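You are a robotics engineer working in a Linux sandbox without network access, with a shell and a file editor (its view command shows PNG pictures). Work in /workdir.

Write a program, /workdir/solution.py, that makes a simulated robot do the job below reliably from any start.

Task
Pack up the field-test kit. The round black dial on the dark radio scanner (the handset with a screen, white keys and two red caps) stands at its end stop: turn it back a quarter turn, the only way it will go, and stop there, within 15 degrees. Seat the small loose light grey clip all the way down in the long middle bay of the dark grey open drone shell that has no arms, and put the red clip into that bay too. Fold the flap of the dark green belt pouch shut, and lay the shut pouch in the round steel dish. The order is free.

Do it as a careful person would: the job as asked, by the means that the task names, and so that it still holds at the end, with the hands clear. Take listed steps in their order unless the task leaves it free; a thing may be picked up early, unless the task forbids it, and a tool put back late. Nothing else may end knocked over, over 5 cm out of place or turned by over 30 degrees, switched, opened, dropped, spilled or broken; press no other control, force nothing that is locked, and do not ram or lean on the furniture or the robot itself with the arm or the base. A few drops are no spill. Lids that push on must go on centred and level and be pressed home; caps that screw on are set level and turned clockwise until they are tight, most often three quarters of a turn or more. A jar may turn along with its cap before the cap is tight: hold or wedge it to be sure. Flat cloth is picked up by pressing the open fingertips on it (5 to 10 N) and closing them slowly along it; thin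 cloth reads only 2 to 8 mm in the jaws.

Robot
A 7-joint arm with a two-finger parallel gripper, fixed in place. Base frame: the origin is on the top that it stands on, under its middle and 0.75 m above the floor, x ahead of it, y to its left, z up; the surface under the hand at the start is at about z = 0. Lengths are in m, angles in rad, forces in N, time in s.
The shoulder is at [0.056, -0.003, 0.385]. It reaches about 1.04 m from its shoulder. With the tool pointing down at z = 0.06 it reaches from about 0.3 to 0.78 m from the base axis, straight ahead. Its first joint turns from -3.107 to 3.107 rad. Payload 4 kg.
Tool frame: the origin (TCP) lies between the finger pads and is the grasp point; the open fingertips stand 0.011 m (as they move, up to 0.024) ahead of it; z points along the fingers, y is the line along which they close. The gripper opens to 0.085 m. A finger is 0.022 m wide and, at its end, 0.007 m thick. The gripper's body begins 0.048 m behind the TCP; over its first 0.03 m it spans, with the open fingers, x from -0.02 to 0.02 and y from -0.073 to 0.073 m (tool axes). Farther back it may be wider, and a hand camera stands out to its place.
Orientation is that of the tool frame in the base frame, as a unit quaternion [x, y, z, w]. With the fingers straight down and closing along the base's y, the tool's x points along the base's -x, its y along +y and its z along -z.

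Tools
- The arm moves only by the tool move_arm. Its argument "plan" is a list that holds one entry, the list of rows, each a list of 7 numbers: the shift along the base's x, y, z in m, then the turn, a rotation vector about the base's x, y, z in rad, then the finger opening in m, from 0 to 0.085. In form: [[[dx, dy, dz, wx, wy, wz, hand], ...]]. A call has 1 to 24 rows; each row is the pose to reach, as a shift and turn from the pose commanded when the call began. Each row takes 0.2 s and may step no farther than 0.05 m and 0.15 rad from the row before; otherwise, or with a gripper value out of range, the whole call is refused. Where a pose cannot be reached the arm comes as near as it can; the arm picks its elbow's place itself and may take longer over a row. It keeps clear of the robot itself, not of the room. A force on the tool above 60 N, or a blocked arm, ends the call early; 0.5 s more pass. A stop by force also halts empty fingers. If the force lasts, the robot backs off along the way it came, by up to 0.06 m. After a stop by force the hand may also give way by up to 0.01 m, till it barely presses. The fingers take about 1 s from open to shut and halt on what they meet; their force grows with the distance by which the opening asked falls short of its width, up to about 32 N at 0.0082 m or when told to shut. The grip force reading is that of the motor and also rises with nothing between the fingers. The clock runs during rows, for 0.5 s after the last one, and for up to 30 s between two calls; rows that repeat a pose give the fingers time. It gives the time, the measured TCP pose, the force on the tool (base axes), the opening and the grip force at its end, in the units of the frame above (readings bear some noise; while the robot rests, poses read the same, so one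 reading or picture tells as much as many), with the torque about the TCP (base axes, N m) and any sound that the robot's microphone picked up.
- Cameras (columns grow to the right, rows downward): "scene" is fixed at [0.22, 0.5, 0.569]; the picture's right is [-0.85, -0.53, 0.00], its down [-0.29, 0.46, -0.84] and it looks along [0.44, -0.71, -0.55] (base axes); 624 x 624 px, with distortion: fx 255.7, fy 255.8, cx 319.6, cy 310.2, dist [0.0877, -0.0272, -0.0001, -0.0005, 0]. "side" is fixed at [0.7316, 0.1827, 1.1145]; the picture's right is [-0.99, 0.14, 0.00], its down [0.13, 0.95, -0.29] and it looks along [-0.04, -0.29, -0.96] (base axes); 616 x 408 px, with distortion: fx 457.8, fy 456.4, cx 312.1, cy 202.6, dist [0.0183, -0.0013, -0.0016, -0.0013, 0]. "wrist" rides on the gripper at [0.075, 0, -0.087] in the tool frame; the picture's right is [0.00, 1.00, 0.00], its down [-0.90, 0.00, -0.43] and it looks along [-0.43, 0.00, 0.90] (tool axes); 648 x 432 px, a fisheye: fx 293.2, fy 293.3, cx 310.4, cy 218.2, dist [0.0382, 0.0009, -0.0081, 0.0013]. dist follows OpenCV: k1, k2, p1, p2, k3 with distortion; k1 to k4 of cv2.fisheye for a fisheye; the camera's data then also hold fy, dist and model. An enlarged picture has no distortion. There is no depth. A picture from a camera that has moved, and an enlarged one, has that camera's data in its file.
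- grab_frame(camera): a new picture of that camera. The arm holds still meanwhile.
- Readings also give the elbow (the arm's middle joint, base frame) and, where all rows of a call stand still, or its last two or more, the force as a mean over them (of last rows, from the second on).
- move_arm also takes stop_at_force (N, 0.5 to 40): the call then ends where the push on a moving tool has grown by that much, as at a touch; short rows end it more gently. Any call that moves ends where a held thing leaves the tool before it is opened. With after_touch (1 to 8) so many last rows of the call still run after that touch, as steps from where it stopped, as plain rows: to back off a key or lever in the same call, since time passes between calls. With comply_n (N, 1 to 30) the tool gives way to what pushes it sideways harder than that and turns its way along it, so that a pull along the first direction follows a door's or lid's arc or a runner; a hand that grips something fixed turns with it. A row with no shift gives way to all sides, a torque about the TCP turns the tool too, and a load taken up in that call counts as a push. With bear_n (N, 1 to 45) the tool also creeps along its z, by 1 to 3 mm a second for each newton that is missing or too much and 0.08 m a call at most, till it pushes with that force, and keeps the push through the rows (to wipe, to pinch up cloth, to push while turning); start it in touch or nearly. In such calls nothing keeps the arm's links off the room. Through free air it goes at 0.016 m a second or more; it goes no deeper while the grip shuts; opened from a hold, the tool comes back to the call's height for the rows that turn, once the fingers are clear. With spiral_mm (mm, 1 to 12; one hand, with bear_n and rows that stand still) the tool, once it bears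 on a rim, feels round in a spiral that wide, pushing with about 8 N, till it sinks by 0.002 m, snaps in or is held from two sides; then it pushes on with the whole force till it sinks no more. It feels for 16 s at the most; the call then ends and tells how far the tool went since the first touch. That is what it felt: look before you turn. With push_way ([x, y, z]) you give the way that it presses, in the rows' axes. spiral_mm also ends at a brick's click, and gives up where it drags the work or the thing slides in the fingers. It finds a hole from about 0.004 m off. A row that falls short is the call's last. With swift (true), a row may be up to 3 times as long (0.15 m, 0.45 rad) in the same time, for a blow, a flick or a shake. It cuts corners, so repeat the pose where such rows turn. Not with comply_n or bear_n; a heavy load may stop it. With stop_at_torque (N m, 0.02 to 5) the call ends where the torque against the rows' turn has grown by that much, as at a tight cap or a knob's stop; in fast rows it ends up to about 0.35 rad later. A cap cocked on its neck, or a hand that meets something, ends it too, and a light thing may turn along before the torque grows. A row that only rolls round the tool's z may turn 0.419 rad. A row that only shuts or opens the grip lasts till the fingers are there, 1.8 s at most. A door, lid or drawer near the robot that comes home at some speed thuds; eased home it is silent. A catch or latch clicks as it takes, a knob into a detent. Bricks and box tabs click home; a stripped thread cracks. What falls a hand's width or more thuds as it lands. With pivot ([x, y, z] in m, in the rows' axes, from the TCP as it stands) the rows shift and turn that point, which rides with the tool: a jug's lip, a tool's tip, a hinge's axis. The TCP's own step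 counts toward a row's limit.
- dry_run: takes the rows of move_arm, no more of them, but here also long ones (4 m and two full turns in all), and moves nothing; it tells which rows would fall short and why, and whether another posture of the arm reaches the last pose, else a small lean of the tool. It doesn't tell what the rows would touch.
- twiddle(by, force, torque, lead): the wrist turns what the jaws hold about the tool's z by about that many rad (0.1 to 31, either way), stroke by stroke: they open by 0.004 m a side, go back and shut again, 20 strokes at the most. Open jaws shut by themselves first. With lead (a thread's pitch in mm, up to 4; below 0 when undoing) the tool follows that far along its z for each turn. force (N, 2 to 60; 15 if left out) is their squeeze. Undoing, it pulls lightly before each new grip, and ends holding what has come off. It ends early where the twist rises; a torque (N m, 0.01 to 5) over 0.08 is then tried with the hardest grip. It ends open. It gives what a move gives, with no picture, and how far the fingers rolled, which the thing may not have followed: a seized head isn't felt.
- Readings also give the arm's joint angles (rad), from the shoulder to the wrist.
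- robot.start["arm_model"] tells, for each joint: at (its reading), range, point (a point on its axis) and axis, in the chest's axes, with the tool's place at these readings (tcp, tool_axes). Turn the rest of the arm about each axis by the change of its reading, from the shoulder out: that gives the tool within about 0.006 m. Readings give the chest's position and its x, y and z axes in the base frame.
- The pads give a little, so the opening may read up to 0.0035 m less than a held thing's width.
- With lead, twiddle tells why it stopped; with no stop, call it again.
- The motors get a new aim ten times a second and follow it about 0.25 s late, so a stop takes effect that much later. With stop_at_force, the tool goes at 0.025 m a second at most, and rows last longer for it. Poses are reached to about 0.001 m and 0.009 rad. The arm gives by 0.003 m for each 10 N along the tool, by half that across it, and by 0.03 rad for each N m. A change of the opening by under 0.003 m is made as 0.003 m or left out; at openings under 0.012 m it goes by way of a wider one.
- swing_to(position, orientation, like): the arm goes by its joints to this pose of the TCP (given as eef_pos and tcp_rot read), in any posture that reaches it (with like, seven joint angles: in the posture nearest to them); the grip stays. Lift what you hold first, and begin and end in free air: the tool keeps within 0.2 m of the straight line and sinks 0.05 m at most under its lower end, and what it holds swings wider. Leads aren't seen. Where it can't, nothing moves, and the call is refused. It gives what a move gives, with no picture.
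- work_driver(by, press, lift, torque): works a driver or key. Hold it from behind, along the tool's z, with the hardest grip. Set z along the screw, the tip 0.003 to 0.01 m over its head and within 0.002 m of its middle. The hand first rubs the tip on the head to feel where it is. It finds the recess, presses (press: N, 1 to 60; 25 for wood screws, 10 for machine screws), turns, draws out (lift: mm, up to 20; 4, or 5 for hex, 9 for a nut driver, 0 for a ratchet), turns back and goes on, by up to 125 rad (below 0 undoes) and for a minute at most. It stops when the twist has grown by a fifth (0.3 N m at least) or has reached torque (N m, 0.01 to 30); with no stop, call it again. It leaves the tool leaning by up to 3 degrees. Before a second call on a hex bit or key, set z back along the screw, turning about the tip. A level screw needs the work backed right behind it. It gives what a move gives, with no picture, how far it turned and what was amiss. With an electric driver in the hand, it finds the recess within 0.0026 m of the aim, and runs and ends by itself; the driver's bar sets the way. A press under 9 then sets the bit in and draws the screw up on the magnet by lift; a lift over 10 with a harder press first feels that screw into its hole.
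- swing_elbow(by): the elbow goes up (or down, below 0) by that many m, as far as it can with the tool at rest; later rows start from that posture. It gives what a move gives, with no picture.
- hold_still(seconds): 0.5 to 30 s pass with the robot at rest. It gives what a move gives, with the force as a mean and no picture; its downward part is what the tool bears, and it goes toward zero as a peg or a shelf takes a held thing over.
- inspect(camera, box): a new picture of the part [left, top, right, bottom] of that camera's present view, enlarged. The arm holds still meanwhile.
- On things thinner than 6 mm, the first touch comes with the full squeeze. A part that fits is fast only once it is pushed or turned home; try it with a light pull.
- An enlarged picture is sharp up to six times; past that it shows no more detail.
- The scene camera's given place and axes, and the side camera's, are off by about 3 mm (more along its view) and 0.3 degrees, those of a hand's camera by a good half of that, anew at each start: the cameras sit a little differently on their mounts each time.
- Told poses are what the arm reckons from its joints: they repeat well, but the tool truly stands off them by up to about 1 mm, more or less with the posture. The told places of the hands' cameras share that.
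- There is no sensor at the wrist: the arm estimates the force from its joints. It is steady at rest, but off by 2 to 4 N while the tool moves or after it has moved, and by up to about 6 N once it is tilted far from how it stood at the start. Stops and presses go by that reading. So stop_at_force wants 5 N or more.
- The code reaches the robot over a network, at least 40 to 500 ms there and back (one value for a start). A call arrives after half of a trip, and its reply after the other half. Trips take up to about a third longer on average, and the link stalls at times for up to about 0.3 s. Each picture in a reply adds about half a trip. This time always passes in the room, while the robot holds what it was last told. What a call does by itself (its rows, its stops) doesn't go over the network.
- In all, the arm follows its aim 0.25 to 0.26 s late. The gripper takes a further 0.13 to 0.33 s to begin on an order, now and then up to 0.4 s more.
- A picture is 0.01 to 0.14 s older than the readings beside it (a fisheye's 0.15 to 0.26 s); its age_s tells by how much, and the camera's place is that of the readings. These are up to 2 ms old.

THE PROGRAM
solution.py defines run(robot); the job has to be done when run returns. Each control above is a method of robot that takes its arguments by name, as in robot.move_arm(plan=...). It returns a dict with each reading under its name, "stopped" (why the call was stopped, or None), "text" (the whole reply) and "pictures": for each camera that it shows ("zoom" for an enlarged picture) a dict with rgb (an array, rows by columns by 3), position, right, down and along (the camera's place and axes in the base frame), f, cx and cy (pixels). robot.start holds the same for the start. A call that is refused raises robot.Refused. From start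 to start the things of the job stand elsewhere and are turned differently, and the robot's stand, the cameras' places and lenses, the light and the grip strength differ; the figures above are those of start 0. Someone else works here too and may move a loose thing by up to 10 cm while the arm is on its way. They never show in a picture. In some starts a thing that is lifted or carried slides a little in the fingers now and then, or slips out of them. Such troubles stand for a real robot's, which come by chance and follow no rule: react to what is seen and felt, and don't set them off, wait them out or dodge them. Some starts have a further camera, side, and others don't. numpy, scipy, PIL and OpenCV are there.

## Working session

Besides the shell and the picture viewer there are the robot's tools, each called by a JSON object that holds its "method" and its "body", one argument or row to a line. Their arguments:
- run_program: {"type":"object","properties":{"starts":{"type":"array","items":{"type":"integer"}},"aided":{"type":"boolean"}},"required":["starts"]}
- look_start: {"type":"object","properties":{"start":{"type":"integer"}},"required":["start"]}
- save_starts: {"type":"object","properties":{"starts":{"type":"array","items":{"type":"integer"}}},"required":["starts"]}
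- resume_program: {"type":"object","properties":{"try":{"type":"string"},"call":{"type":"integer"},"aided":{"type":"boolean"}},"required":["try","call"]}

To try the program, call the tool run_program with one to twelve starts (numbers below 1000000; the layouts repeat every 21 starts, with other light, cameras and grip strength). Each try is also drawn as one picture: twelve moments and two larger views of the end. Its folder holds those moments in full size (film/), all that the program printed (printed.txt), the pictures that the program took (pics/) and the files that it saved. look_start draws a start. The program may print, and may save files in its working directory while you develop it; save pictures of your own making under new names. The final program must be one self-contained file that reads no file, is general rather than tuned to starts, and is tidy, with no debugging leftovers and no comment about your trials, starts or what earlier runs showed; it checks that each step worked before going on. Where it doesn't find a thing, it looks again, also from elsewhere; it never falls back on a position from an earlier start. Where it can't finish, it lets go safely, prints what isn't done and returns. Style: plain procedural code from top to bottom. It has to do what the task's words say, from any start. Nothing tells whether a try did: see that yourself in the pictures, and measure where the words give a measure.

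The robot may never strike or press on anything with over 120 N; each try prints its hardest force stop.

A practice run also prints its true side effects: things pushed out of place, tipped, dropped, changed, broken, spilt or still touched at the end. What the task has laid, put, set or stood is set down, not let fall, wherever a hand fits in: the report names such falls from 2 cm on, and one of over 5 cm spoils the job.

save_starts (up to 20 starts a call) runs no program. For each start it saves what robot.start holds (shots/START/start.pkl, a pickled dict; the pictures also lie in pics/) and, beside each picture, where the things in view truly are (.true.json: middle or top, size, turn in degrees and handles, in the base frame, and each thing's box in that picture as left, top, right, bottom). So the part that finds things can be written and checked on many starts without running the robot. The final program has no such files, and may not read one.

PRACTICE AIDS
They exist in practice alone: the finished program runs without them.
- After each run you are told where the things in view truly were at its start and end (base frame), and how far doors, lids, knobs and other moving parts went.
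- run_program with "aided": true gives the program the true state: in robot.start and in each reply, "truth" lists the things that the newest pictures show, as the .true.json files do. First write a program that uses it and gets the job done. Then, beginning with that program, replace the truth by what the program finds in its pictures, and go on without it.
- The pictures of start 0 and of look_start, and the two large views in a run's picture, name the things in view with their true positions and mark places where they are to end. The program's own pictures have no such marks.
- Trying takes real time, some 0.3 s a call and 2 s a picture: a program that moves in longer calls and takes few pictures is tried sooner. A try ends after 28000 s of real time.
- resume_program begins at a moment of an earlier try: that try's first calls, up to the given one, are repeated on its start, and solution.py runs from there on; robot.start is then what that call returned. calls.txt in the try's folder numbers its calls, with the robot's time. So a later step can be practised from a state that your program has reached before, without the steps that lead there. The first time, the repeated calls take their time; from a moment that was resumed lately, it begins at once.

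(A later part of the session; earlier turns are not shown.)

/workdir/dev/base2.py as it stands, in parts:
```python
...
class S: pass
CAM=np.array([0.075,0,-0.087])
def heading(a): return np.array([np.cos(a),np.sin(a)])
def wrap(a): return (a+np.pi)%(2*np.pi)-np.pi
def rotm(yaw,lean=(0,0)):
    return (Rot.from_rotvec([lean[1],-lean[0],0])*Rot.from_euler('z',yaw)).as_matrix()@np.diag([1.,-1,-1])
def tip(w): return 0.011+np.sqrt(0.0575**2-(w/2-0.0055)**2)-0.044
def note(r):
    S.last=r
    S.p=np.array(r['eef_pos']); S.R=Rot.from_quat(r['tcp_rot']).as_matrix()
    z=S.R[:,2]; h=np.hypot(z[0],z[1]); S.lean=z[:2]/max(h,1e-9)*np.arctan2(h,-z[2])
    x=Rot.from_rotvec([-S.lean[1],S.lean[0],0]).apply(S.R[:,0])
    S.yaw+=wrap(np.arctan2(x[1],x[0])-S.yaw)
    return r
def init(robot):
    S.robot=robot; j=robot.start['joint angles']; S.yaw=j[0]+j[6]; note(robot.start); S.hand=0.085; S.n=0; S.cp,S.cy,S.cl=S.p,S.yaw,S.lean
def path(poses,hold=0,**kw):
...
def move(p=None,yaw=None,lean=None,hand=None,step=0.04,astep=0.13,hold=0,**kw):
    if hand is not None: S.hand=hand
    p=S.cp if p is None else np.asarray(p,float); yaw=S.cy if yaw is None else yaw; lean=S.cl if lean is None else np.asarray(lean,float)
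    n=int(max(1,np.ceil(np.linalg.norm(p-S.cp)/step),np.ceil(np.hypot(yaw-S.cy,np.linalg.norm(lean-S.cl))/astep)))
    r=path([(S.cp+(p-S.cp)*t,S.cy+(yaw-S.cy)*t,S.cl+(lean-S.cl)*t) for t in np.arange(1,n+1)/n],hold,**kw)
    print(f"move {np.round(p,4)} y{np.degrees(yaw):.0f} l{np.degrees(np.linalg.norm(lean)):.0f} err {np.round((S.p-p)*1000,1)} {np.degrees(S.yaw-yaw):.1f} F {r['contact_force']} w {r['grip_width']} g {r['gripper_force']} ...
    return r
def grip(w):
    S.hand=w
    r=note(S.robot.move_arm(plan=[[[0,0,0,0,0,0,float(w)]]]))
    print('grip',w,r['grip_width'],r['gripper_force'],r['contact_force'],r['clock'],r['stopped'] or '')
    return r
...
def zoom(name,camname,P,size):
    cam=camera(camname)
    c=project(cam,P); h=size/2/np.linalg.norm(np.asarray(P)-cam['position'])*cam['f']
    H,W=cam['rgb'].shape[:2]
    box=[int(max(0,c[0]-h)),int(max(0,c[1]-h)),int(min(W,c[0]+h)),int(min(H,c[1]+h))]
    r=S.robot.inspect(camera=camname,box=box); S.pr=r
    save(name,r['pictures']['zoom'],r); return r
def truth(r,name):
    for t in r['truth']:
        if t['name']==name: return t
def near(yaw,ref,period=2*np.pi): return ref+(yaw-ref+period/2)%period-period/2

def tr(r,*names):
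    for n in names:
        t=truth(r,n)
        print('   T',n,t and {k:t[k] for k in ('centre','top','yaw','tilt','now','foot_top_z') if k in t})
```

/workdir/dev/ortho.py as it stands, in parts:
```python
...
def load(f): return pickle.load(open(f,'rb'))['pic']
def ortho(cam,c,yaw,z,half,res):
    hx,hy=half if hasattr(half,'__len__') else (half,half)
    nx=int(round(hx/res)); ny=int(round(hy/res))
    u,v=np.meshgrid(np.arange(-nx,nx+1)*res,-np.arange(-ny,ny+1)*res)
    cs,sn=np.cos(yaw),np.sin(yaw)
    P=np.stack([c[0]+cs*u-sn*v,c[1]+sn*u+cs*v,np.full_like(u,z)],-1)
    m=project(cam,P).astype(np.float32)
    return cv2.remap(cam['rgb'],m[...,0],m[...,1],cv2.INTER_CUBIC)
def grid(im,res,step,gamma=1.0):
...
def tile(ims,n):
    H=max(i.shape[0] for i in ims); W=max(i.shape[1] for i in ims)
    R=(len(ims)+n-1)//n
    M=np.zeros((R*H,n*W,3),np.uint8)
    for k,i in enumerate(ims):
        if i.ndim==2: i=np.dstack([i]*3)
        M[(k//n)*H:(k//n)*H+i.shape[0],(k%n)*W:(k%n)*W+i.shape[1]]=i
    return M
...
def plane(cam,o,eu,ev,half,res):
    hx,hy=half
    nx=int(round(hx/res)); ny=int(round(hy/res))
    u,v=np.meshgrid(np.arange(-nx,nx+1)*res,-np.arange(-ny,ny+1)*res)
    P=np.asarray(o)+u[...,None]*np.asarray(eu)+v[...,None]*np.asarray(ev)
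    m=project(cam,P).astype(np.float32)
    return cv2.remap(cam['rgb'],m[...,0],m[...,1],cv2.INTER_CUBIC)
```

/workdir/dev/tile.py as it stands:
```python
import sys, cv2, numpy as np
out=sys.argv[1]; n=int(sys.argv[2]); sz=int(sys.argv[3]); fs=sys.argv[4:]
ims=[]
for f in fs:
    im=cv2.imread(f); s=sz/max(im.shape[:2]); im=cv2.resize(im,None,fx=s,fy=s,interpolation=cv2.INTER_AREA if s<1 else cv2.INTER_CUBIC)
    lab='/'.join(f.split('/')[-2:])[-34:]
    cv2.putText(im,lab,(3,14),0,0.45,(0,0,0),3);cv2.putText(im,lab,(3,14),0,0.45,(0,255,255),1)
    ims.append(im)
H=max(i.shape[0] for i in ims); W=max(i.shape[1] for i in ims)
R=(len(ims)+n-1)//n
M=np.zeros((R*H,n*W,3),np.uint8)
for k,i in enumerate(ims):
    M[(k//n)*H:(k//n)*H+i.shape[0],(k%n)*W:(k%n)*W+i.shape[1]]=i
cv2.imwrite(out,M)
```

View /workdir/dev/m1.png

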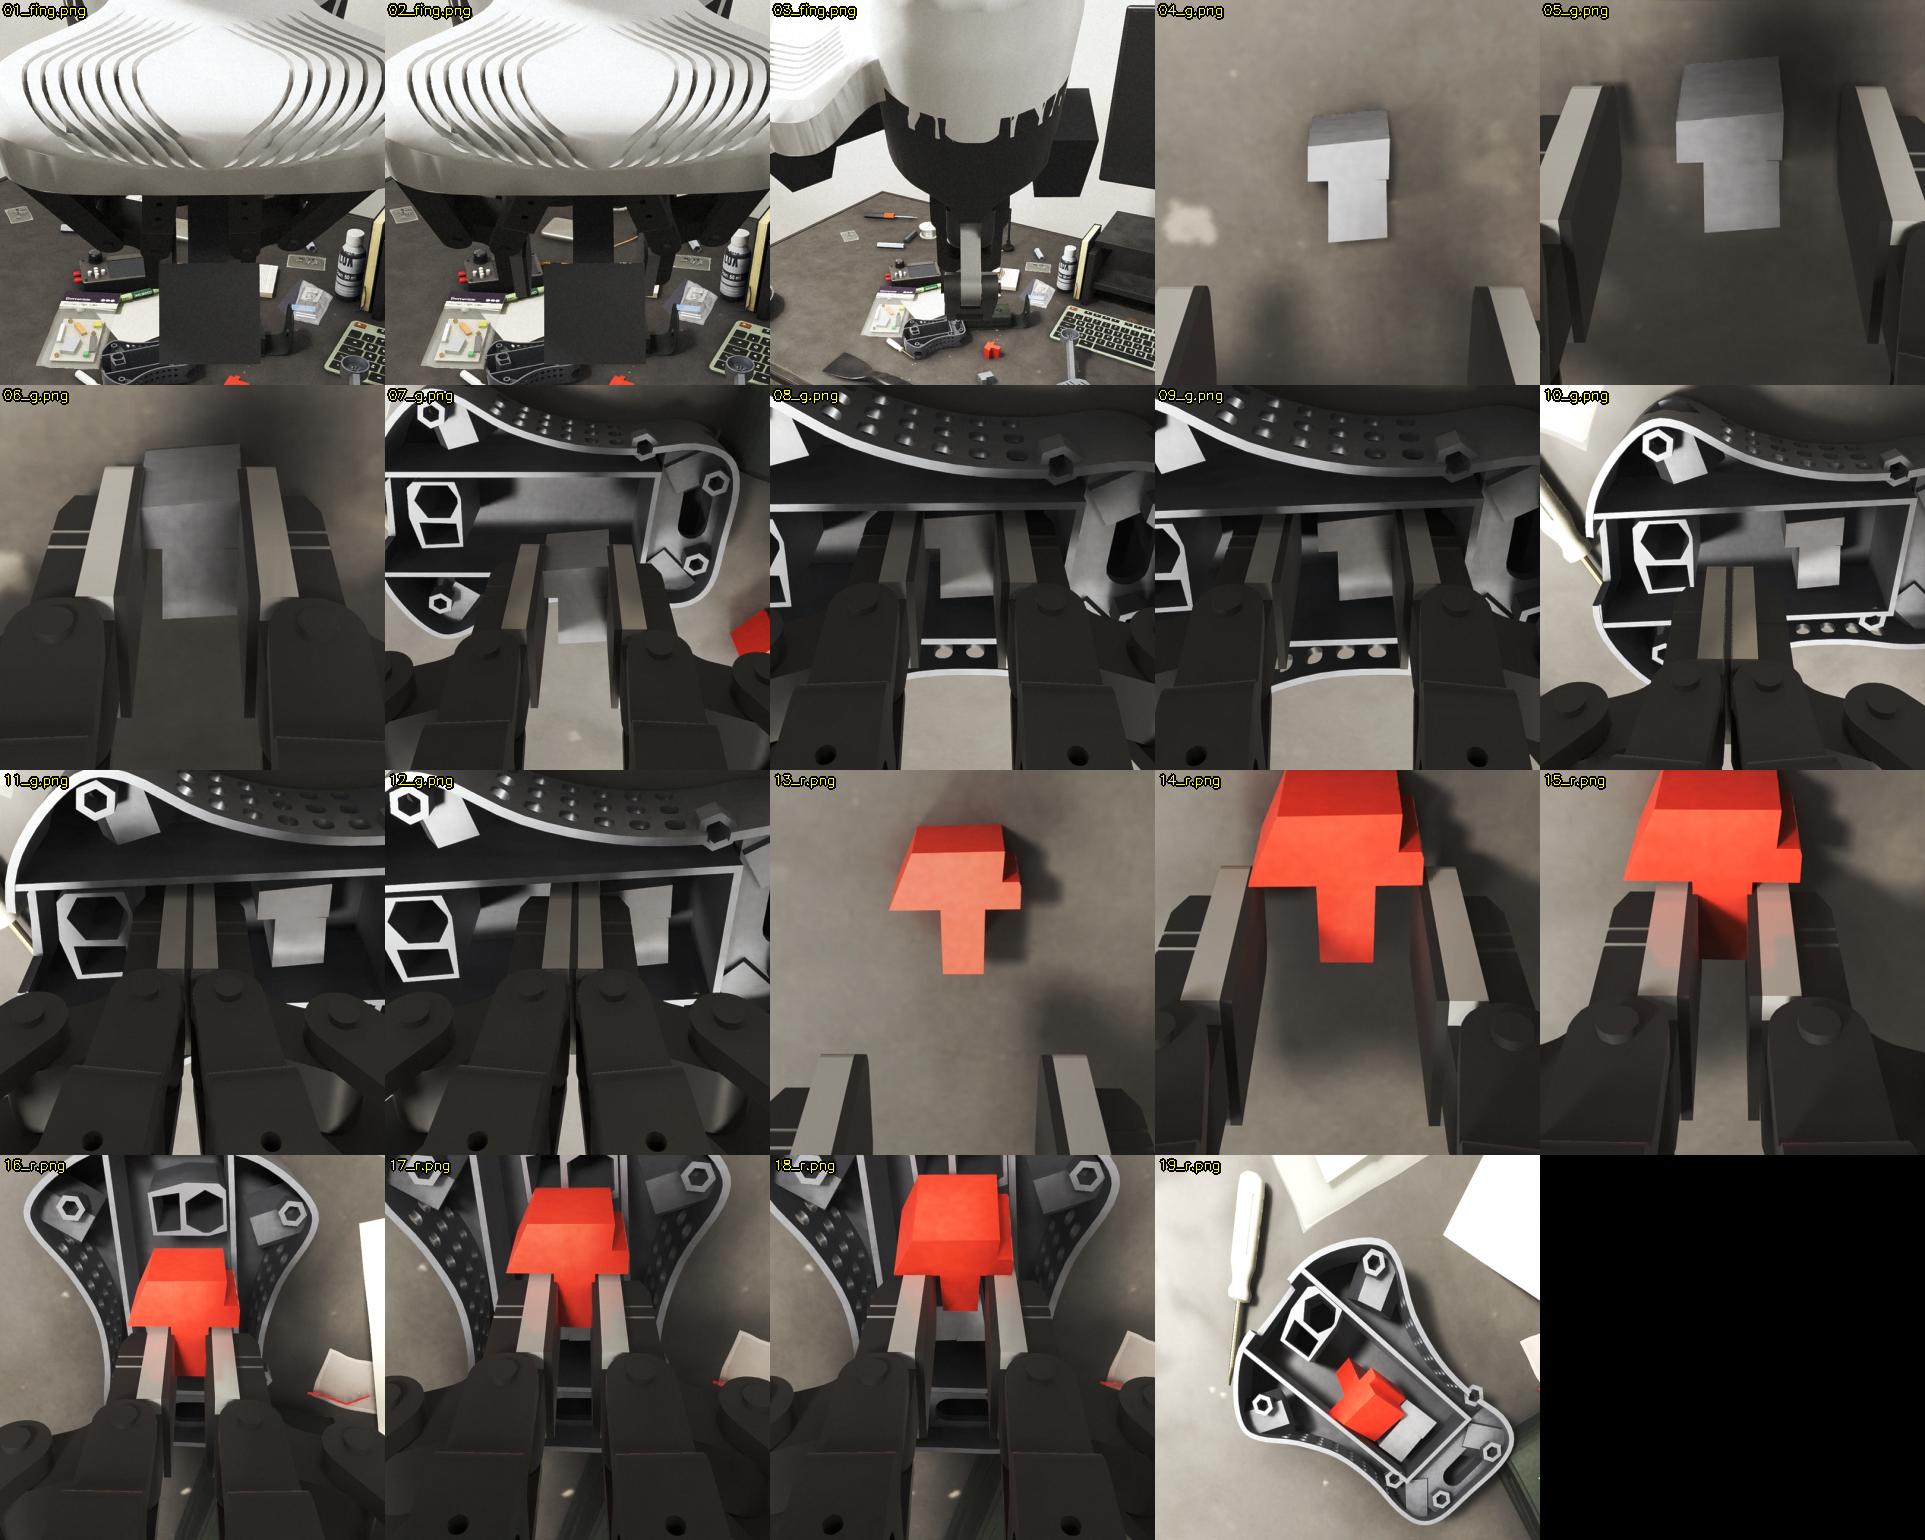

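```bash
cd /workdir; cat >> dev/ortho.py <<'E'
def toolcam(f):
    c=dict(load(f)); c['position']=np.array([0.0756,0.0005,-0.0878]); c['right']=np.array([0,1.,0]); c['down']=np.array([-0.9024,0,-0.4308]); c['along']=np.array([-0.4308,0,0.9024])
    return c
E
python3 - <<'E'
import sys; sys.path.insert(0,'/workdir/dev')
from ortho import *
ims=[]
for f,x in (('runs/006_start0/06_g.pkl',0.011),('runs/006_start0/06_g.pkl',0.007),('runs/006_start0/10_g.pkl',0.007),('runs/005_start0/03_fing.pkl',0.007)):
    c=toolcam(f)
    ims.append(grid(plane(c,[x,0,0],[0,1,0],[0,0,1],(0.045,0.035),0.0001),0.0001,0.005,0.45))
cv2.imwrite('dev/m1.png',tile(ims,2))
for s in range(0,20,3):
    st=pickle.load(open(f'shots/{s}/start.pkl','rb')); c=st['pictures']['wrist']; R=Rot.from_quat(st['tcp_rot']).as_matrix()
    print((R.T@(c['position']-st['eef_pos'])).round(4),(R.T@c['along']).round(4),(R.T@c['right']).round(4),c['f'],c['cx'],c['cy'],c['dist'])
E
```

```text
[ 0.0756  0.0005 -0.0878] [-4.308e-01  4.000e-04  9.025e-01] [-6.e-04  1.e+00 -7.e-04] 293.2 310.4 218.2 [ 0.0382  0.0009 -0.0081  0.0013]
[ 0.0753 -0.0002 -0.0877] [-4.282e-01  8.000e-04  9.037e-01] [ 1.e-03  1.e+00 -4.e-04] 293.2 310.4 218.2 [ 0.0382  0.0009 -0.0081  0.0013]
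[ 0.0752  0.0009 -0.0878] [-4.306e-01 -8.000e-04  9.026e-01] [-8.e-04  1.e+00  5.e-04] 293.2 310.4 218.2 [ 0.0382  0.0009 -0.0081  0.0013]
[ 0.0752 -0.0005 -0.088 ] [-4.283e-01 -6.000e-04  9.036e-01] [9.0e-04 1.0e+00 1.1e-03] 293.2 310.4 218.2 [ 0.0382  0.0009 -0.0081  0.0013]
[ 0.0749  0.0005 -0.0875] [-4.323e-01  5.000e-04  9.017e-01] [-1.e-04  1.e+00 -6.e-04] 293.2 310.4 218.2 [ 0.0382  0.0009 -0.0081  0.0013]
[ 0.0745  0.     -0.0876] [-0.4289  0.0012  0.9033] [-0.001   1.     -0.0019] 293.2 310.4 218.2 [ 0.0382  0.0009 -0.0081  0.0013]
[ 0.0743 -0.0003 -0.0879] [-0.4299 -0.0011  0.903 ] [-1.5e-03  1.0e+00  5.0e-04] 293.2 310.4 218.2 [ 0.0382  0.0009 -0.0081  0.0013]
```

View /workdir/dev/m1.png

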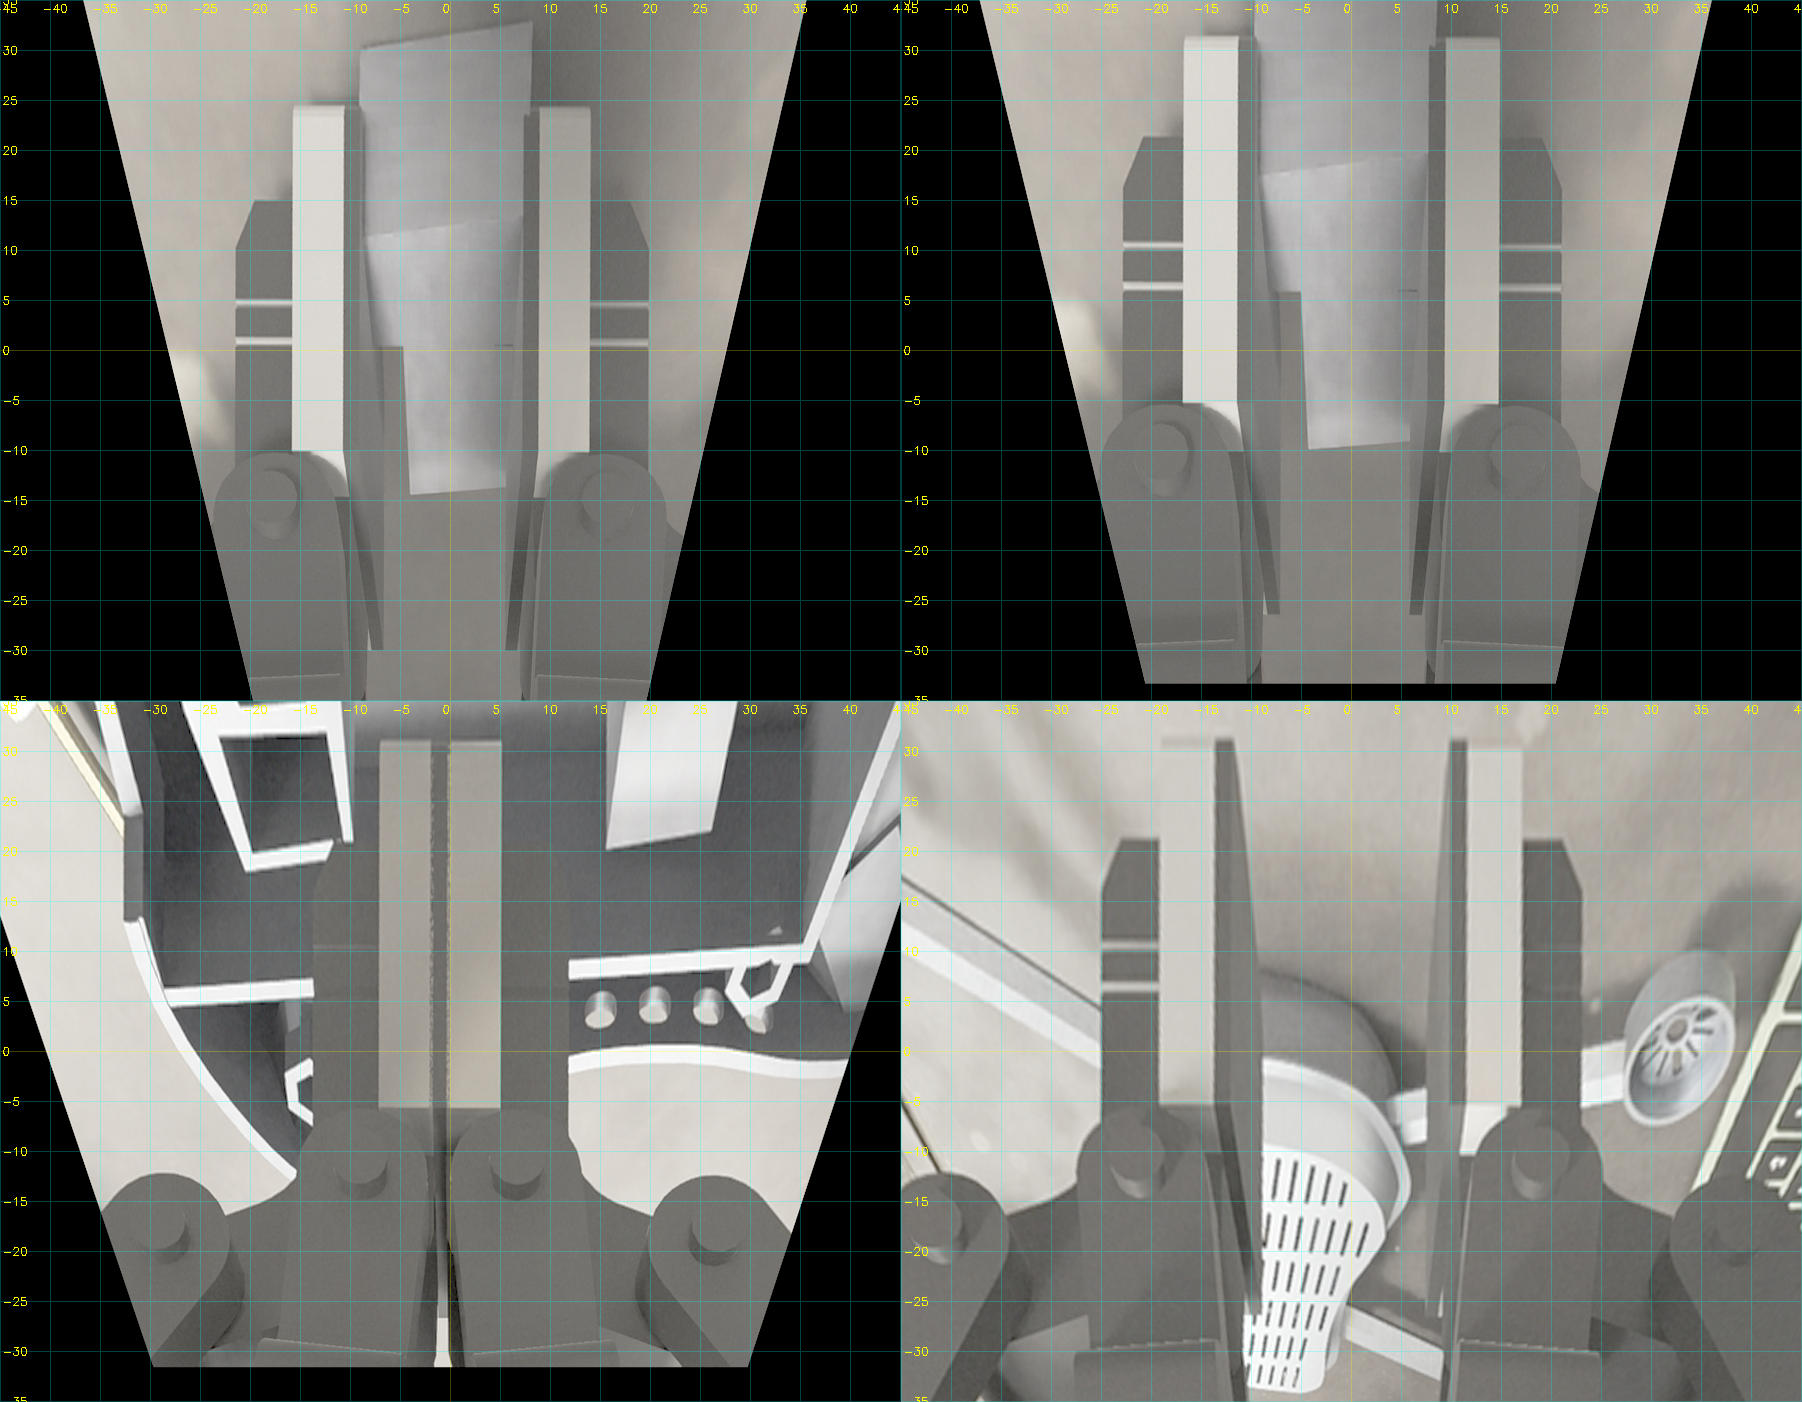

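```bash
cd /workdir
cat > dev/e1.py <<'E'
def r2(a): return np.array([[np.cos(a),-np.sin(a)],[np.sin(a),np.cos(a)]])
names=('grey printed clip','red printed clip','spare shell bay','printed socket block')
def bay():
    t=truth(S.pr,'spare shell bay'); return np.array(t['top'][:2]),np.radians(t['yaw'])
def run(robot):
    init(robot)
    st=robot.start; S.pr=st
    move([0.5,-0.05,0.25]); move(yaw=0,lean=[0,0])
    bc,ba=bay()
    # grey
    t=truth(st,'grey printed clip'); a=np.radians(t['yaw']); c=np.array(t['centre'][:2])
    u=a+np.radians(-46.6)
    g=c+r2(a)@np.array([-0.75,0.85])*1e-3+r2(u)@np.array([1.4,-1.15])*1e-3
    yaw=near(u,0,np.pi)
    grip(0.03)
    move([*g,0.1],yaw)
    move([*g,0.010+tip(0.017)],step=0.02); 
    grip(0.0)
    move(S.cp+[0,0,0.04])
    q=bc+r2(ba)@np.array([0.0195,-0.0004])
    move([*q,S.cp[2]],near(ba+np.pi/2,0,np.pi))
    move([*q,0.010+tip(0.017)],step=0.004,stop_at_force=6);tr(zoom('g','wrist',S.p-[0,0,0.01],0.08),*names)
    grip(0.021); tr(zoom('g','wrist',S.p-[0,0,0.01],0.08),*names)
    move(S.cp+[0,0,0.03],step=0.01)
    grip(0.0); bc,ba=bay()
    q=bc+r2(ba)@np.array([-0.0015,-0.0004])
    move([*q,S.cp[2]],near(ba,0,np.pi)); tr(zoom('g','wrist',S.p-[0,0,0.04],0.1),*names)
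    move([*q,0.012+tip(0)],step=0.005,stop_at_force=6); tr(zoom('g','wrist',S.p-[0,0,0.01],0.08),*names)
    q=bc+r2(ba)@np.array([0.0155,-0.0004])
    move([*q,S.cp[2]],step=0.003,stop_at_force=6); tr(zoom('g','wrist',S.p-[0,0,0.01],0.08),*names)
    move(S.cp+np.r_[-heading(ba)*0.003,0])
    move(S.cp+[0,0,0.05],step=0.01)
    # red
    t=truth(st,'red printed clip'); a=np.radians(t['yaw']); c=np.array(t['centre'][:2])
    u=a+np.radians(28)
    o=c+r2(a)@np.array([-0.45,-1.2])*1e-3
    g=o+r2(u)@np.array([14.5,2.5])*1e-3
    turn=wrap(ba-u); bc,ba=bay()
    yaw=min((u+j*np.pi for j in range(-4,5)),key=lambda y:max(abs(y),abs(y+turn)))
    grip(0.022)
    move([*g,0.1],yaw)
    move([*g,0.013+tip(0.009)],step=0.02,stop_at_force=8)
    grip(0.0); tr(zoom('r','wrist',[*g,0.019],0.06),*names)
    move(S.cp+[0,0,0.04])
    q=bc+r2(ba)@np.array([-0.008+0.0104+0.0145,-0.0004+0.0025-0.00075])
    move([*q,S.cp[2]],yaw+turn); tr(zoom('r','wrist',S.p-[0,0,0.03],0.1),*names)
    move([*q,0.016+tip(0.009)],step=0.003,stop_at_force=6);tr(zoom('r','wrist',S.p-[0,0,0.01],0.08),*names)
    move(S.cp+[0,0,0.002])
    grip(0.013); tr(zoom('r','wrist',S.p-[0,0,0.01],0.08),*names)
    move(S.cp+[0,0,0.04],step=0.01)
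    move(np.r_[bc,0.23]-rotm(0)@CAM,0); tr(zoom('r','wrist',[*bc,0.03],0.14),*names)
    # flap
    grip(0)
    t=truth(S.pr,'nylon belt pouch'); c=np.array(t['centre'][:2]); a=np.radians(t['yaw']); u=heading(a)
    yaw=near(a+np.pi,0)
    def at(phi,d=0.0):
        x,z=0.036+d,0.0425
        return np.r_[c+u*(0.0505+x*np.cos(phi)-z*np.sin(phi)+0.011),0.002+x*np.sin(phi)+z*np.cos(phi)+tip(0)]
    move(at(0,0.008)+[0,0,0.06],yaw)
    move(at(0,0.008),step=0.02)
    path([(at(np.radians(ph)),yaw,np.zeros(2)) for ph in range(0,91,5)])
    move(S.cp-[0,0,0.008],step=0.002,stop_at_force=6)
    move(S.cp+[0,0,0.08])
    names2=('nylon belt pouch','pouch flap','steel parts dish')
    tr(zoom('p','wrist',[*c,0.03],0.16),*names2)
    t=truth(S.pr,'nylon belt pouch'); c=np.array(t['centre'][:2]); a=np.radians(t['yaw'])
    h=near(a,np.arctan2(c[1],c[0]-0.06),np.pi); th=np.radians(52)
    def hold(c,h,z=0): 
        l=heading(h)*th
        return np.r_[c-heading(h)*0.015,0.023+z]-rotm(h,l)[:,2]*tip(0.047),h,l
    grip(0.062)
    print(note(robot.swing_elbow(by=0.3))['text'])
    move(*hold(c,h,0.08)); print(S.last['elbow'])
    print(note(robot.swing_elbow(by=0.3))['text'])
    zoom('p','scene',S.p,0.5)
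    move(*hold(c,h),step=0.015,stop_at_force=8)
    grip(0.0); tr(zoom('p','scene',S.p,0.25),*names2); zoom('p','wrist',S.p,0.16)
    move(*hold(c,h,0.055)); tr(zoom('p','wrist',S.p,0.16),*names2)
    d=np.array(truth(S.pr,'steel parts dish')['centre'][:2]); b=np.arctan2(d[1],d[0]-0.06)
    move(*hold(d+heading(b)*0.004,b,0.055)); tr(zoom('p','scene',S.p,0.25),*names2); zoom('p','wrist',S.p,0.25)
    move(*hold(d+heading(b)*0.004,b,0.012),step=0.01,stop_at_force=6);tr(zoom('p','scene',S.p,0.25),*names2)
    move(*hold(d+heading(b)*0.004,b,-0.003),step=0.002,stop_at_force=5);tr(zoom('p','scene',S.p,0.25),*names2); zoom('p','wrist',S.p,0.25)
    grip(0.055); tr(zoom('p','scene',S.p,0.25),*names2)
    move(S.cp+np.r_[-heading(b)*0.02,0.06],step=0.015); tr(zoom('p','wrist',[*d,0.02],0.25),*names2)
E
cat dev/base2.py dev/e1.py > solution.py
```

```text
(no output)
```

{"method": "run_program", "body": {
  "starts": [0],
  "aided": true
}}

```text
start 0: the program ran to its end; ended at 112 s after 69 calls; force stops 0; side effects: none; picture: runs/007_start0/film.png
truly, at the start (base frame, m): scanner tuning dial middle [0.847, -0.235, 0.034], turned to 180.0 degrees (shut 0.0, open 180.0); grey printed clip middle [0.499, -0.023, 0.01], turned -84.0 degrees; spare shell bay top [0.647, -0.063, 0.002], turned -131.0 degrees; red printed clip middle [0.526, -0.094, 0.011], turned 156.0 degrees; pouch flap middle [0.522, -0.218, 0.019], turned to -0.0 degrees (shut 93.0, open 0.0); nylon belt pouch middle [0.585, -0.176, 0.016], turned -146.0 degrees; steel parts dish middle [1.037, 0.067, 0.021], turned 139.0 degrees; desktop computer middle [0.237, -0.473, 0.341], turned -178.0 degrees; computer power button middle [0.171, -0.435, 0.147], slid to -0.0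 (shut 0.0, open 0.002); monitor riser middle [0.237, -0.453, 0.069], turned -178.0 degrees; earbud case lid middle [0.21, -0.405, 0.066], turned to -0.0 degrees (shut 0.0, open 110.0); earbud case middle [0.188, -0.406, 0.066], turned -178.0 degrees; lid middle [0.493, -0.379, 0.099], turned 155.0 degrees; pocket notebook middle [0.459, -0.399, 0.072], turned -178.0 degrees; f eight key middle [0.278, -0.31, 0.01], slid to -0.0 (shut 0.0, open 0.001); f seven key middle [0.296, -0.309, 0.01], slid to -0.0 (shut 0.0, open 0.001)
truly, at the end (base frame, m): scanner tuning dial middle [0.847, -0.235, 0.034], turned to 180.0 degrees (shut 0.0, open 180.0); grey printed clip middle [0.625, -0.09, 0.012], turned -172.0 degrees; spare shell bay top [0.638, -0.07, 0.002], turned -125.0 degrees; red printed clip middle [0.639, -0.07, 0.014], turned 155.0 degrees; pouch flap middle [1.009, 0.066, 0.041], turned to 93.0 degrees (shut 93.0, open 0.0); nylon belt pouch middle [1.041, 0.068, 0.03], turned -176.0 degrees; steel parts dish middle [1.037, 0.067, 0.021], turned 139.0 degrees; printer spares bag middle [0.769, -0.101, 0.012], turned -64.0 degrees; dust cap middle [0.843, -0.186, 0.017], turned -136.0 degrees; marker cap middle [0.793, -0.154, 0.006], turned -34.0 degrees; dust cap middle [0.856, -0.199, 0.017], turned -136.0 degrees; small screwdriver middle [0.676, -0.016, 0.005], turned 167.0 degrees; plastic spatula middle [0.672, 0.072, 0.011], turned 1.0 degrees; printed socket block middle [0.656, -0.052, 0.017], turned -173.0 degrees; radio scanner middle [0.807, -0.238, 0.013], turned -136.0 degrees; felt marker middle [0.764, -0.198, 0.006], turned -34.0 degrees
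truly, parts that move: scanner tuning dial turns from 0 (shut) to 180 (open) degrees: 180 at the start, 180 to 180 on the way, 180 at the end; pouch flap turns from 93 (shut) to 0 (open) degrees: -0 at the start, -0 to 93 on the way, 93 at the end; computer power button slides from 0 (shut) to 2 (open) mm: -0 at the start, -0 to -0 on the way, -0 at the end; earbud case lid turns from 0 (shut) to 110 (open) degrees: -0 at the start, -0 to -0 on the way, -0 at the end; f eight key slides from 0 (shut) to 1 (open) mm: -0 at the start, -0 to -0 on the way, -0 at the end; f seven key slides from 0 (shut) to 1 (open) mm: -0 at the start, -0 to -0 on the way, -0 at the end; left control key slides from 0 (shut) to 1 (open) mm: -0 at the start, -0 to -0 on the way, -0 at the end; function key slides from 0 (shut) to 1 (open) mm: -0 at the start, -0 to -0 on the way, -0 at the end
[-0.92  1.07 -0.1   1.84 -1.48  0.81  2.84] t 96.3  
   T nylon belt pouch {'centre': [0.582, -0.182, 0.07], 'yaw': -147.0, 'tilt': 0, 'foot_top_z': [0.054, 0.087]}
   T pouch flap {'centre': [0.555, -0.2, 0.081], 'now': 93.0}
   T steel parts dish {'centre': [1.037, 0.067, 0.021], 'yaw': 139.0, 'tilt': 0, 'foot_top_z': [0.0, 0.042]}
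move [1.009  0.0651 0.0913] y4 l52 err [-0.3  1.2 -1.1] 0.2 F [1.8, -0.4, -1.5] w 0.0436 g 31.9 J [-0.02  1.55 -0.46  0.46 -2.28 -0.3   2.72] t 100.7  
   T nylon belt pouch {'centre': [1.042, 0.069, 0.071], 'yaw': -176.0, 'tilt': 0, 'foot_top_z': [0.055, 0.088]}
   T pouch flap {'centre': [1.01, 0.066, 0.082], 'now': 93.0}
   T steel parts dish {'centre': [1.037, 0.067, 0.021], 'yaw': 139.0, 'tilt': 0, 'foot_top_z': [0.0, 0.042]}
move [1.009  0.0651 0.0483] y4 l52 err [0.2 0.2 2.7] 0.2 F [0.7, -0.5, 1.7] w 0.0436 g 31.4 J [-0.01  1.64 -0.51  0.37 -2.26 -0.29  2.76] t 104.4 stopped in row 5: the force on the tool changed by 
   T nylon belt pouch {'centre': [1.041, 0.068, 0.03], 'yaw': -176.0, 'tilt': 0, 'foot_top_z': [0.014, 0.047]}
   T pouch flap {'centre': [1.009, 0.066, 0.041], 'now': 93.0}
   T steel parts dish {'centre': [1.037, 0.067, 0.021], 'yaw': 139.0, 'tilt': 0, 'foot_top_z': [0.0, 0.042]}
move [1.009  0.0651 0.0333] y4 l52 err [ 0.9 -0.7 17.6] 0.0 F [-0.2, -0.6, 1.3] w 0.0436 g 31.3 J [-0.01  1.65 -0.53  0.35 -2.26 -0.3   2.78] t 106.6 stopped in row 5: the force on the tool changed by 
   T nylon belt pouch {'centre': [1.043, 0.068, 0.03], 'yaw': -176.0, 'tilt': 0, 'foot_top_z': [0.014, 0.047]}
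   T pouch flap {'centre': [1.011, 0.065, 0.041], 'now': 93.0}
   T steel parts dish {'centre': [1.037, 0.067, 0.021], 'yaw': 139.0, 'tilt': 0, 'foot_top_z': [0.0, 0.042]}
grip 0.055 0.0554 0.1 [-0.1, 0.1, 1.0] 108.9 
   T nylon belt pouch {'centre': [1.041, 0.068, 0.03], 'yaw': -176.0, 'tilt': 0, 'foot_top_z': [0.014, 0.047]}
   T pouch flap {'centre': [1.009, 0.066, 0.041], 'now': 93.0}
   T steel parts dish {'centre': [1.037, 0.067, 0.021], 'yaw': 139.0, 'tilt': 0, 'foot_top_z': [0.0, 0.042]}
move [0.9899 0.063  0.1109] y4 l52 err [-0.7  0.2 -0.1] 0.1 F [-0.1, 2.9, -1.3] w 0.0554 g 0.1 J [-0.03  1.42 -0.34  0.68 -2.18 -0.21  2.49] t 111.3  
   T nylon belt pouch {'centre': [1.041, 0.068, 0.03], 'yaw': -176.0, 'tilt': 0, 'foot_top_z': [0.014, 0.047]}
   T pouch flap {'centre': [1.009, 0.066, 0.041], 'now': 93.0}
   T steel parts dish {'centre': [1.037, 0.067, 0.021], 'yaw': 139.0, 'tilt': 0, 'foot_top_z': [0.0, 0.042]}
```

```bash
cd /workdir; cut -c1-200 runs/007_start0/printed.txt | sed -e "s/'//g; s/printed //; s/foot_top_z/z/" | grep -v "chest\|tcp_rot\|ft_torque\|gripper_force\|contact_f" | head -88; cd runs/007_start0; python3 ../../dev/tile.py ../../dev/m1.png 5 385 *_g.png *_r.png *_p.png
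```

```text
move [ 0.5  -0.05  0.25] y-180 l0 err [0.1 0.6 0. ] -0.1 F [0.0, -0.3, 0.1] w 0.0853 g 0.0 J [ 0.02  0.49  0.18  1.76 -0.11  0.9  -2.93] t 2.7  
move [ 0.5  -0.05  0.25] y0 l0 err [0.2 0.1 0.2] 0.0 F [-0.2, 0.2, 1.4] w 0.0853 g 0.0 J [-0.54  0.58 -0.64  1.74  0.41  0.96 -0.26] t 9.3  
grip 0.03 0.0295 0.1 [-0.2, 0.5, 1.1] 11.3 
move [ 0.498  -0.0225  0.1   ] y49 l0 err [-1.2  0.8 -0.4] 0.1 F [0.1, -1.4, -0.6] w 0.0295 g 0.0 J [-0.47  0.89 -0.64  1.88  0.84  0.67  0.18] t 13.5  
move [ 0.498  -0.0225  0.0344] y49 l0 err [-0.3  0.4 -0.5] -0.0 F [-0.8, -1.3, 2.6] w 0.0295 g 0.1 J [-0.39  1.   -0.5   1.87  0.95  0.52  0.09] t 15.2  
grip 0.0 0.0173 32.4 [-1.0, -1.3, 2.5] 16.8 
move [ 0.498  -0.0225  0.0744] y49 l0 err [-0.2 -0.1  0.2] -0.0 F [-1.4, -2.3, -1.3] w 0.0173 g 31.9 J [-0.44  0.93 -0.58  1.88  0.87  0.61  0.15] t 18.0  
move [ 0.6339 -0.0775  0.0744] y-41 l0 err [ 0.4  0.6 -0.6] 0.0 F [-2.3, 0.7, 1.2] w 0.0173 g 31.7 J [-0.29  1.04 -0.29  1.33  0.34  0.82 -0.82] t 21.4  
move [ 0.6339 -0.0775  0.0344] y-41 l0 err [0.4 0.1 1.7] 0.1 F [-0.1, 0.8, 6.2] w 0.0173 g 31.7 J [-0.27  1.11 -0.26  1.33  0.35  0.75 -0.82] t 24.4  
   T grey clip {centre: [0.633, -0.078, 0.012], yaw: -175.0, tilt: 1, z: [0.002, 0.022]}
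   T red clip {centre: [0.526, -0.094, 0.011], yaw: 156.0, tilt: 0, z: [0.0, 0.021]}
   T spare shell bay {top: [0.647, -0.063, 0.002], yaw: -131.0}
   T socket block {centre: [0.665, -0.048, 0.017], yaw: 180.0, tilt: 0, z: [0.002, 0.031]}
grip 0.021 0.0212 0.1 [0.8, 2.0, 1.7] 26.1 
   T grey clip {centre: [0.634, -0.078, 0.012], yaw: -175.0, tilt: 0, z: [0.003, 0.022]}
   T red clip {centre: [0.526, -0.094, 0.011], yaw: 156.0, tilt: 0, z: [0.0, 0.021]}
   T spare shell bay {top: [0.646, -0.063, 0.002], yaw: -131.0}
   T socket block {centre: [0.665, -0.048, 0.017], yaw: 180.0, tilt: 0, z: [0.003, 0.032]}
move [ 0.6339 -0.0775  0.0644] y-41 l0 err [-0.2 -0.3  0.2] 0.1 F [0.5, -0.7, -1.4] w 0.0212 g 0.1 J [-0.29  1.06 -0.29  1.34  0.36  0.8  -0.83] t 28.2  
grip 0.0 0.0 24.7 [0.6, -0.8, -1.3] 29.6 
move [ 0.6467 -0.0616  0.0644] y49 l0 err [-0.1  0.1 -0.6] 0.2 F [-1.4, -0.3, 0.6] w 0.0 g 24.5 J [-0.41  1.16 -0.63  1.28  0.74  0.94  0.48] t 33.0  
   T grey clip {centre: [0.634, -0.078, 0.012], yaw: -175.0, tilt: 0, z: [0.003, 0.022]}
   T red clip {centre: [0.526, -0.094, 0.011], yaw: 156.0, tilt: 0, z: [0.0, 0.021]}
   T spare shell bay {top: [0.646, -0.063, 0.002], yaw: -131.0}
   T socket block {centre: [0.665, -0.048, 0.017], yaw: -180.0, tilt: 0, z: [0.003, 0.032]}
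move [ 0.6467 -0.0616  0.0362] y49 l0 err [0.2 0.3 0.2] 0.0 F [-0.5, 1.5, 1.5] w 0.0 g 24.3 J [-0.41  1.21 -0.63  1.27  0.78  0.9   0.46] t 35.4  
   T grey clip {centre: [0.634, -0.078, 0.012], yaw: -175.0, tilt: 0, z: [0.003, 0.022]}
   T red clip {centre: [0.526, -0.094, 0.011], yaw: 156.0, tilt: 0, z: [0.0, 0.021]}
   T spare shell bay {top: [0.646, -0.063, 0.002], yaw: -131.0}
   T socket block {centre: [0.665, -0.048, 0.017], yaw: -180.0, tilt: 0, z: [0.003, 0.032]}
move [ 0.6355 -0.0744  0.0362] y49 l0 err [0.7 0.4 0.6] 0.0 F [1.5, 1.5, 0.8] w 0.0 g 25.2 J [-0.44  1.19 -0.63  1.32  0.79  0.88  0.46] t 37.9  
   T grey clip {centre: [0.624, -0.091, 0.013], yaw: -173.0, tilt: 7, z: [0.001, 0.024]}
   T red clip {centre: [0.526, -0.094, 0.011], yaw: 156.0, tilt: 0, z: [0.0, 0.021]}
   T spare shell bay {top: [0.638, -0.07, 0.002], yaw: -125.0}
   T socket block {centre: [0.655, -0.053, 0.017], yaw: -174.0, tilt: 0, z: [0.002, 0.031]}
move [ 0.6375 -0.0722  0.0362] y49 l0 err [-0.3  0.6  0.3] 0.0 F [0.4, -0.9, 0.2] w 0.0 g 24.5 J [-0.43  1.2  -0.62  1.31  0.79  0.88  0.46] t 39.4  
move [ 0.6375 -0.0722  0.0862] y49 l0 err [-0.4  0.1 -0. ] 0.0 F [0.2, 0.2, -0.3] w 0.0 g 25.3 J [-0.44  1.11 -0.66  1.32  0.74  0.95  0.49] t 41.2  
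grip 0.022 0.022 0.1 [0.3, 0.3, -0.1] 42.8 
move [ 0.5126 -0.0966  0.1   ] y4 l0 err [ 0.3 -0.7  0.8] -0.3 F [1.7, 1.2, -0.4] w 0.022 g 0.0 J [-0.51  0.86 -0.46  1.8   0.6   0.62 -0.24] t 45.0  
move [ 0.5126 -0.0966  0.0375] y4 l0 err [-0.3  0.8 -0.5] -0.1 F [-0.6, 1.0, 2.5] w 0.022 g 0.0 J [-0.44  0.98 -0.36  1.79  0.66  0.49 -0.29] t 48.3  
grip 0.0 0.0086 31.6 [-0.9, 1.2, 2.5] 49.7 
   T grey clip {centre: [0.624, -0.09, 0.012], yaw: -172.0, tilt: 0, z: [0.003, 0.022]}
   T red clip {centre: [0.526, -0.094, 0.011], yaw: 154.0, tilt: 2, z: [0.0, 0.022]}
   T spare shell bay {top: [0.638, -0.07, 0.002], yaw: -125.0}
   T socket block {centre: [0.655, -0.053, 0.017], yaw: -174.0, tilt: 0, z: [0.003, 0.032]}
move [ 0.5126 -0.0966  0.0775] y4 l0 err [-0.  -0.1  0. ] 0.0 F [1.5, 1.3, 0.0] w 0.0086 g 32.1 J [-0.48  0.9  -0.41  1.8   0.61  0.57 -0.25] t 51.2  
move [ 0.6294 -0.0846  0.0775] y49 l0 err [ 0.1  1.1 -0.1] -0.1 F [-2.0, -0.1, 1.0] w 0.0086 g 32.2 J [-0.47  1.12 -0.65  1.34  0.74  0.93  0.5 ] t 53.4  
   T grey clip {centre: [0.624, -0.09, 0.012], yaw: -172.0, tilt: 0, z: [0.003, 0.022]}
   T red clip {centre: [0.637, -0.072, 0.051], yaw: -161.0, tilt: 1, z: [0.04, 0.062]}
   T spare shell bay {top: [0.638, -0.07, 0.002], yaw: -125.0}
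   T socket block {centre: [0.655, -0.053, 0.017], yaw: -174.0, tilt: 0, z: [0.003, 0.032]}
move [ 0.6294 -0.0846  0.0405] y49 l0 err [ 0.7  0.5 18.1] -0.3 F [0.4, 0.2, 2.6] w 0.0086 g 31.6 J [-0.46  1.15 -0.63  1.34  0.76  0.9   0.49] t 56.6 stopped in row 10: the force on the tool changed 
   T grey clip {centre: [0.625, -0.09, 0.012], yaw: -172.0, tilt: 1, z: [0.002, 0.022]}
   T red clip {centre: [0.638, -0.073, 0.032], yaw: -161.0, tilt: 1, z: [0.021, 0.042]}
   T spare shell bay {top: [0.638, -0.07, 0.002], yaw: -125.0}
   T socket block {centre: [0.655, -0.053, 0.017], yaw: -174.0, tilt: 0, z: [0.003, 0.032]}
move [ 0.6301 -0.0841  0.0606] y49 l0 err [-0.6 -0.1 -1. ] 0.0 F [0.2, 0.5, 0.9] w 0.0086 g 31.5 J [-0.46  1.15 -0.63  1.34  0.76  0.9   0.49] t 58.0  
grip 0.013 0.013 0.1 [0.8, 0.1, 0.7] 59.3 
   T grey clip {centre: [0.625, -0.09, 0.012], yaw: -173.0, tilt: 0, z: [0.003, 0.022]}
   T red clip {centre: [0.639, -0.07, 0.014], yaw: 155.0, tilt: 90, z: [-0.006, 0.033]}
   T spare shell bay {top: [0.638, -0.07, 0.002], yaw: -125.0}
   T socket block {centre: [0.656, -0.053, 0.017], yaw: -173.0, tilt: 0, z: [0.003, 0.032]}
move [ 0.6301 -0.0841  0.1006] y49 l0 err [-1.1 -0.5 -0.2] 0.5 F [0.7, 0.1, 1.1] w 0.013 g 0.2 J [-0.48  1.08 -0.66  1.34  0.72  0.96  0.52] t 61.4  
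move [ 0.563 -0.07   0.143] y0 l0 err [-1.2  0.3 -0.2] 0.1 F [-0.4, 1.4, 1.0] w 0.013 g 0.0 J [-0.43  0.84 -0.49  1.61  0.51  0.81 -0.27] t 63.5  
   T grey clip {centre: [0.625, -0.09, 0.012], yaw: -173.0, tilt: 0, z: [0.003, 0.022]}
   T red clip {centre: [0.639, -0.07, 0.014], yaw: 155.0, tilt: 90, z: [-0.006, 0.033]}
   T spare shell bay {top: [0.638, -0.07, 0.002], yaw: -125.0}
   T socket block {centre: [0.656, -0.053, 0.017], yaw: -173.0, tilt: 0, z: [0.003, 0.032]}
grip 0 0.0 25.4 [-0.9, 1.1, 0.8] 65.6 
move [ 0.4935 -0.2405  0.1287] y33 l0 err [-0.9 -0.3 -0.6] 0.4 F [1.2, 0.9, 0.6] w 0.0 g 25.5 J [-0.9   0.9  -0.65  1.66  0.7   0.82  0.52] t 67.4  
move [ 0.4935 -0.2405  0.0687] y33 l0 err [-0.  -0.3 -1.1] 0.2 F [0.6, 0.5, 2.3] w 0.0 g 25.9 J [-0.85  1.   -0.56  1.67  0.76  0.7   0.47] t 68.8  
move [ 0.5661 -0.1933  0.0542] y33 l0 err [-0.8 -0.2  5.7] 0.2 F [1.4, -0.3, 1.3] w 0.0 g 22.0 J [-0.68  1.08 -0.57  1.49  0.73  0.79  0.41] t 75.1 stopped in row 4: the force on the tool changed by 
move [ 0.5653 -0.1935  0.1399] y33 l0 err [-0.3 -0.5  0.2] 0.0 F [-0.2, -0.9, -0.1] w 0.0 g 26.4 J [-0.71  0.95 -0.64  1.48  0.65  0.93  0.47] t 76.3  
   T nylon belt pouch {centre: [0.582, -0.183, 0.016], yaw: -147.0, tilt: 0, z: [0.0, 0.033]}
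   T pouch flap {centre: [0.555, -0.201, 0.027], now: 93.0}
   T steel parts dish {centre: [1.037, 0.067, 0.021], yaw: 139.0, tilt: 0, z: [0.0, 0.042]}
grip 0.062 0.0626 0.0 [-0.3, -0.6, 0.0] 78.7 
clock: 80.6
eef_pos: [0.5652, -0.1938, 0.1398]
grip_width: 0.0626
joint angles: [-0.531, 0.866, -0.284, 1.484, 0.293, 0.833, 0.724]
elbow: [0.332, -0.1659, 0.659]
out of reach, approached as far as the arm can: row 1
move [ 0.5551 -0.2004  0.1163] y33 l52 err [ 0.2 -0.6  0.3] 0.1 F [1.0, -0.3, -1.1] w 0.0626 g 0.0 J [-1.45  1.35 -1.    1.83  0.25  0.24  1.41] t 82.8  
[0.1, -0.408, 0.4809]
clock: 87.5
eef_pos: [0.5552, -0.2002, 0.1162]
grip_width: 0.0626
```

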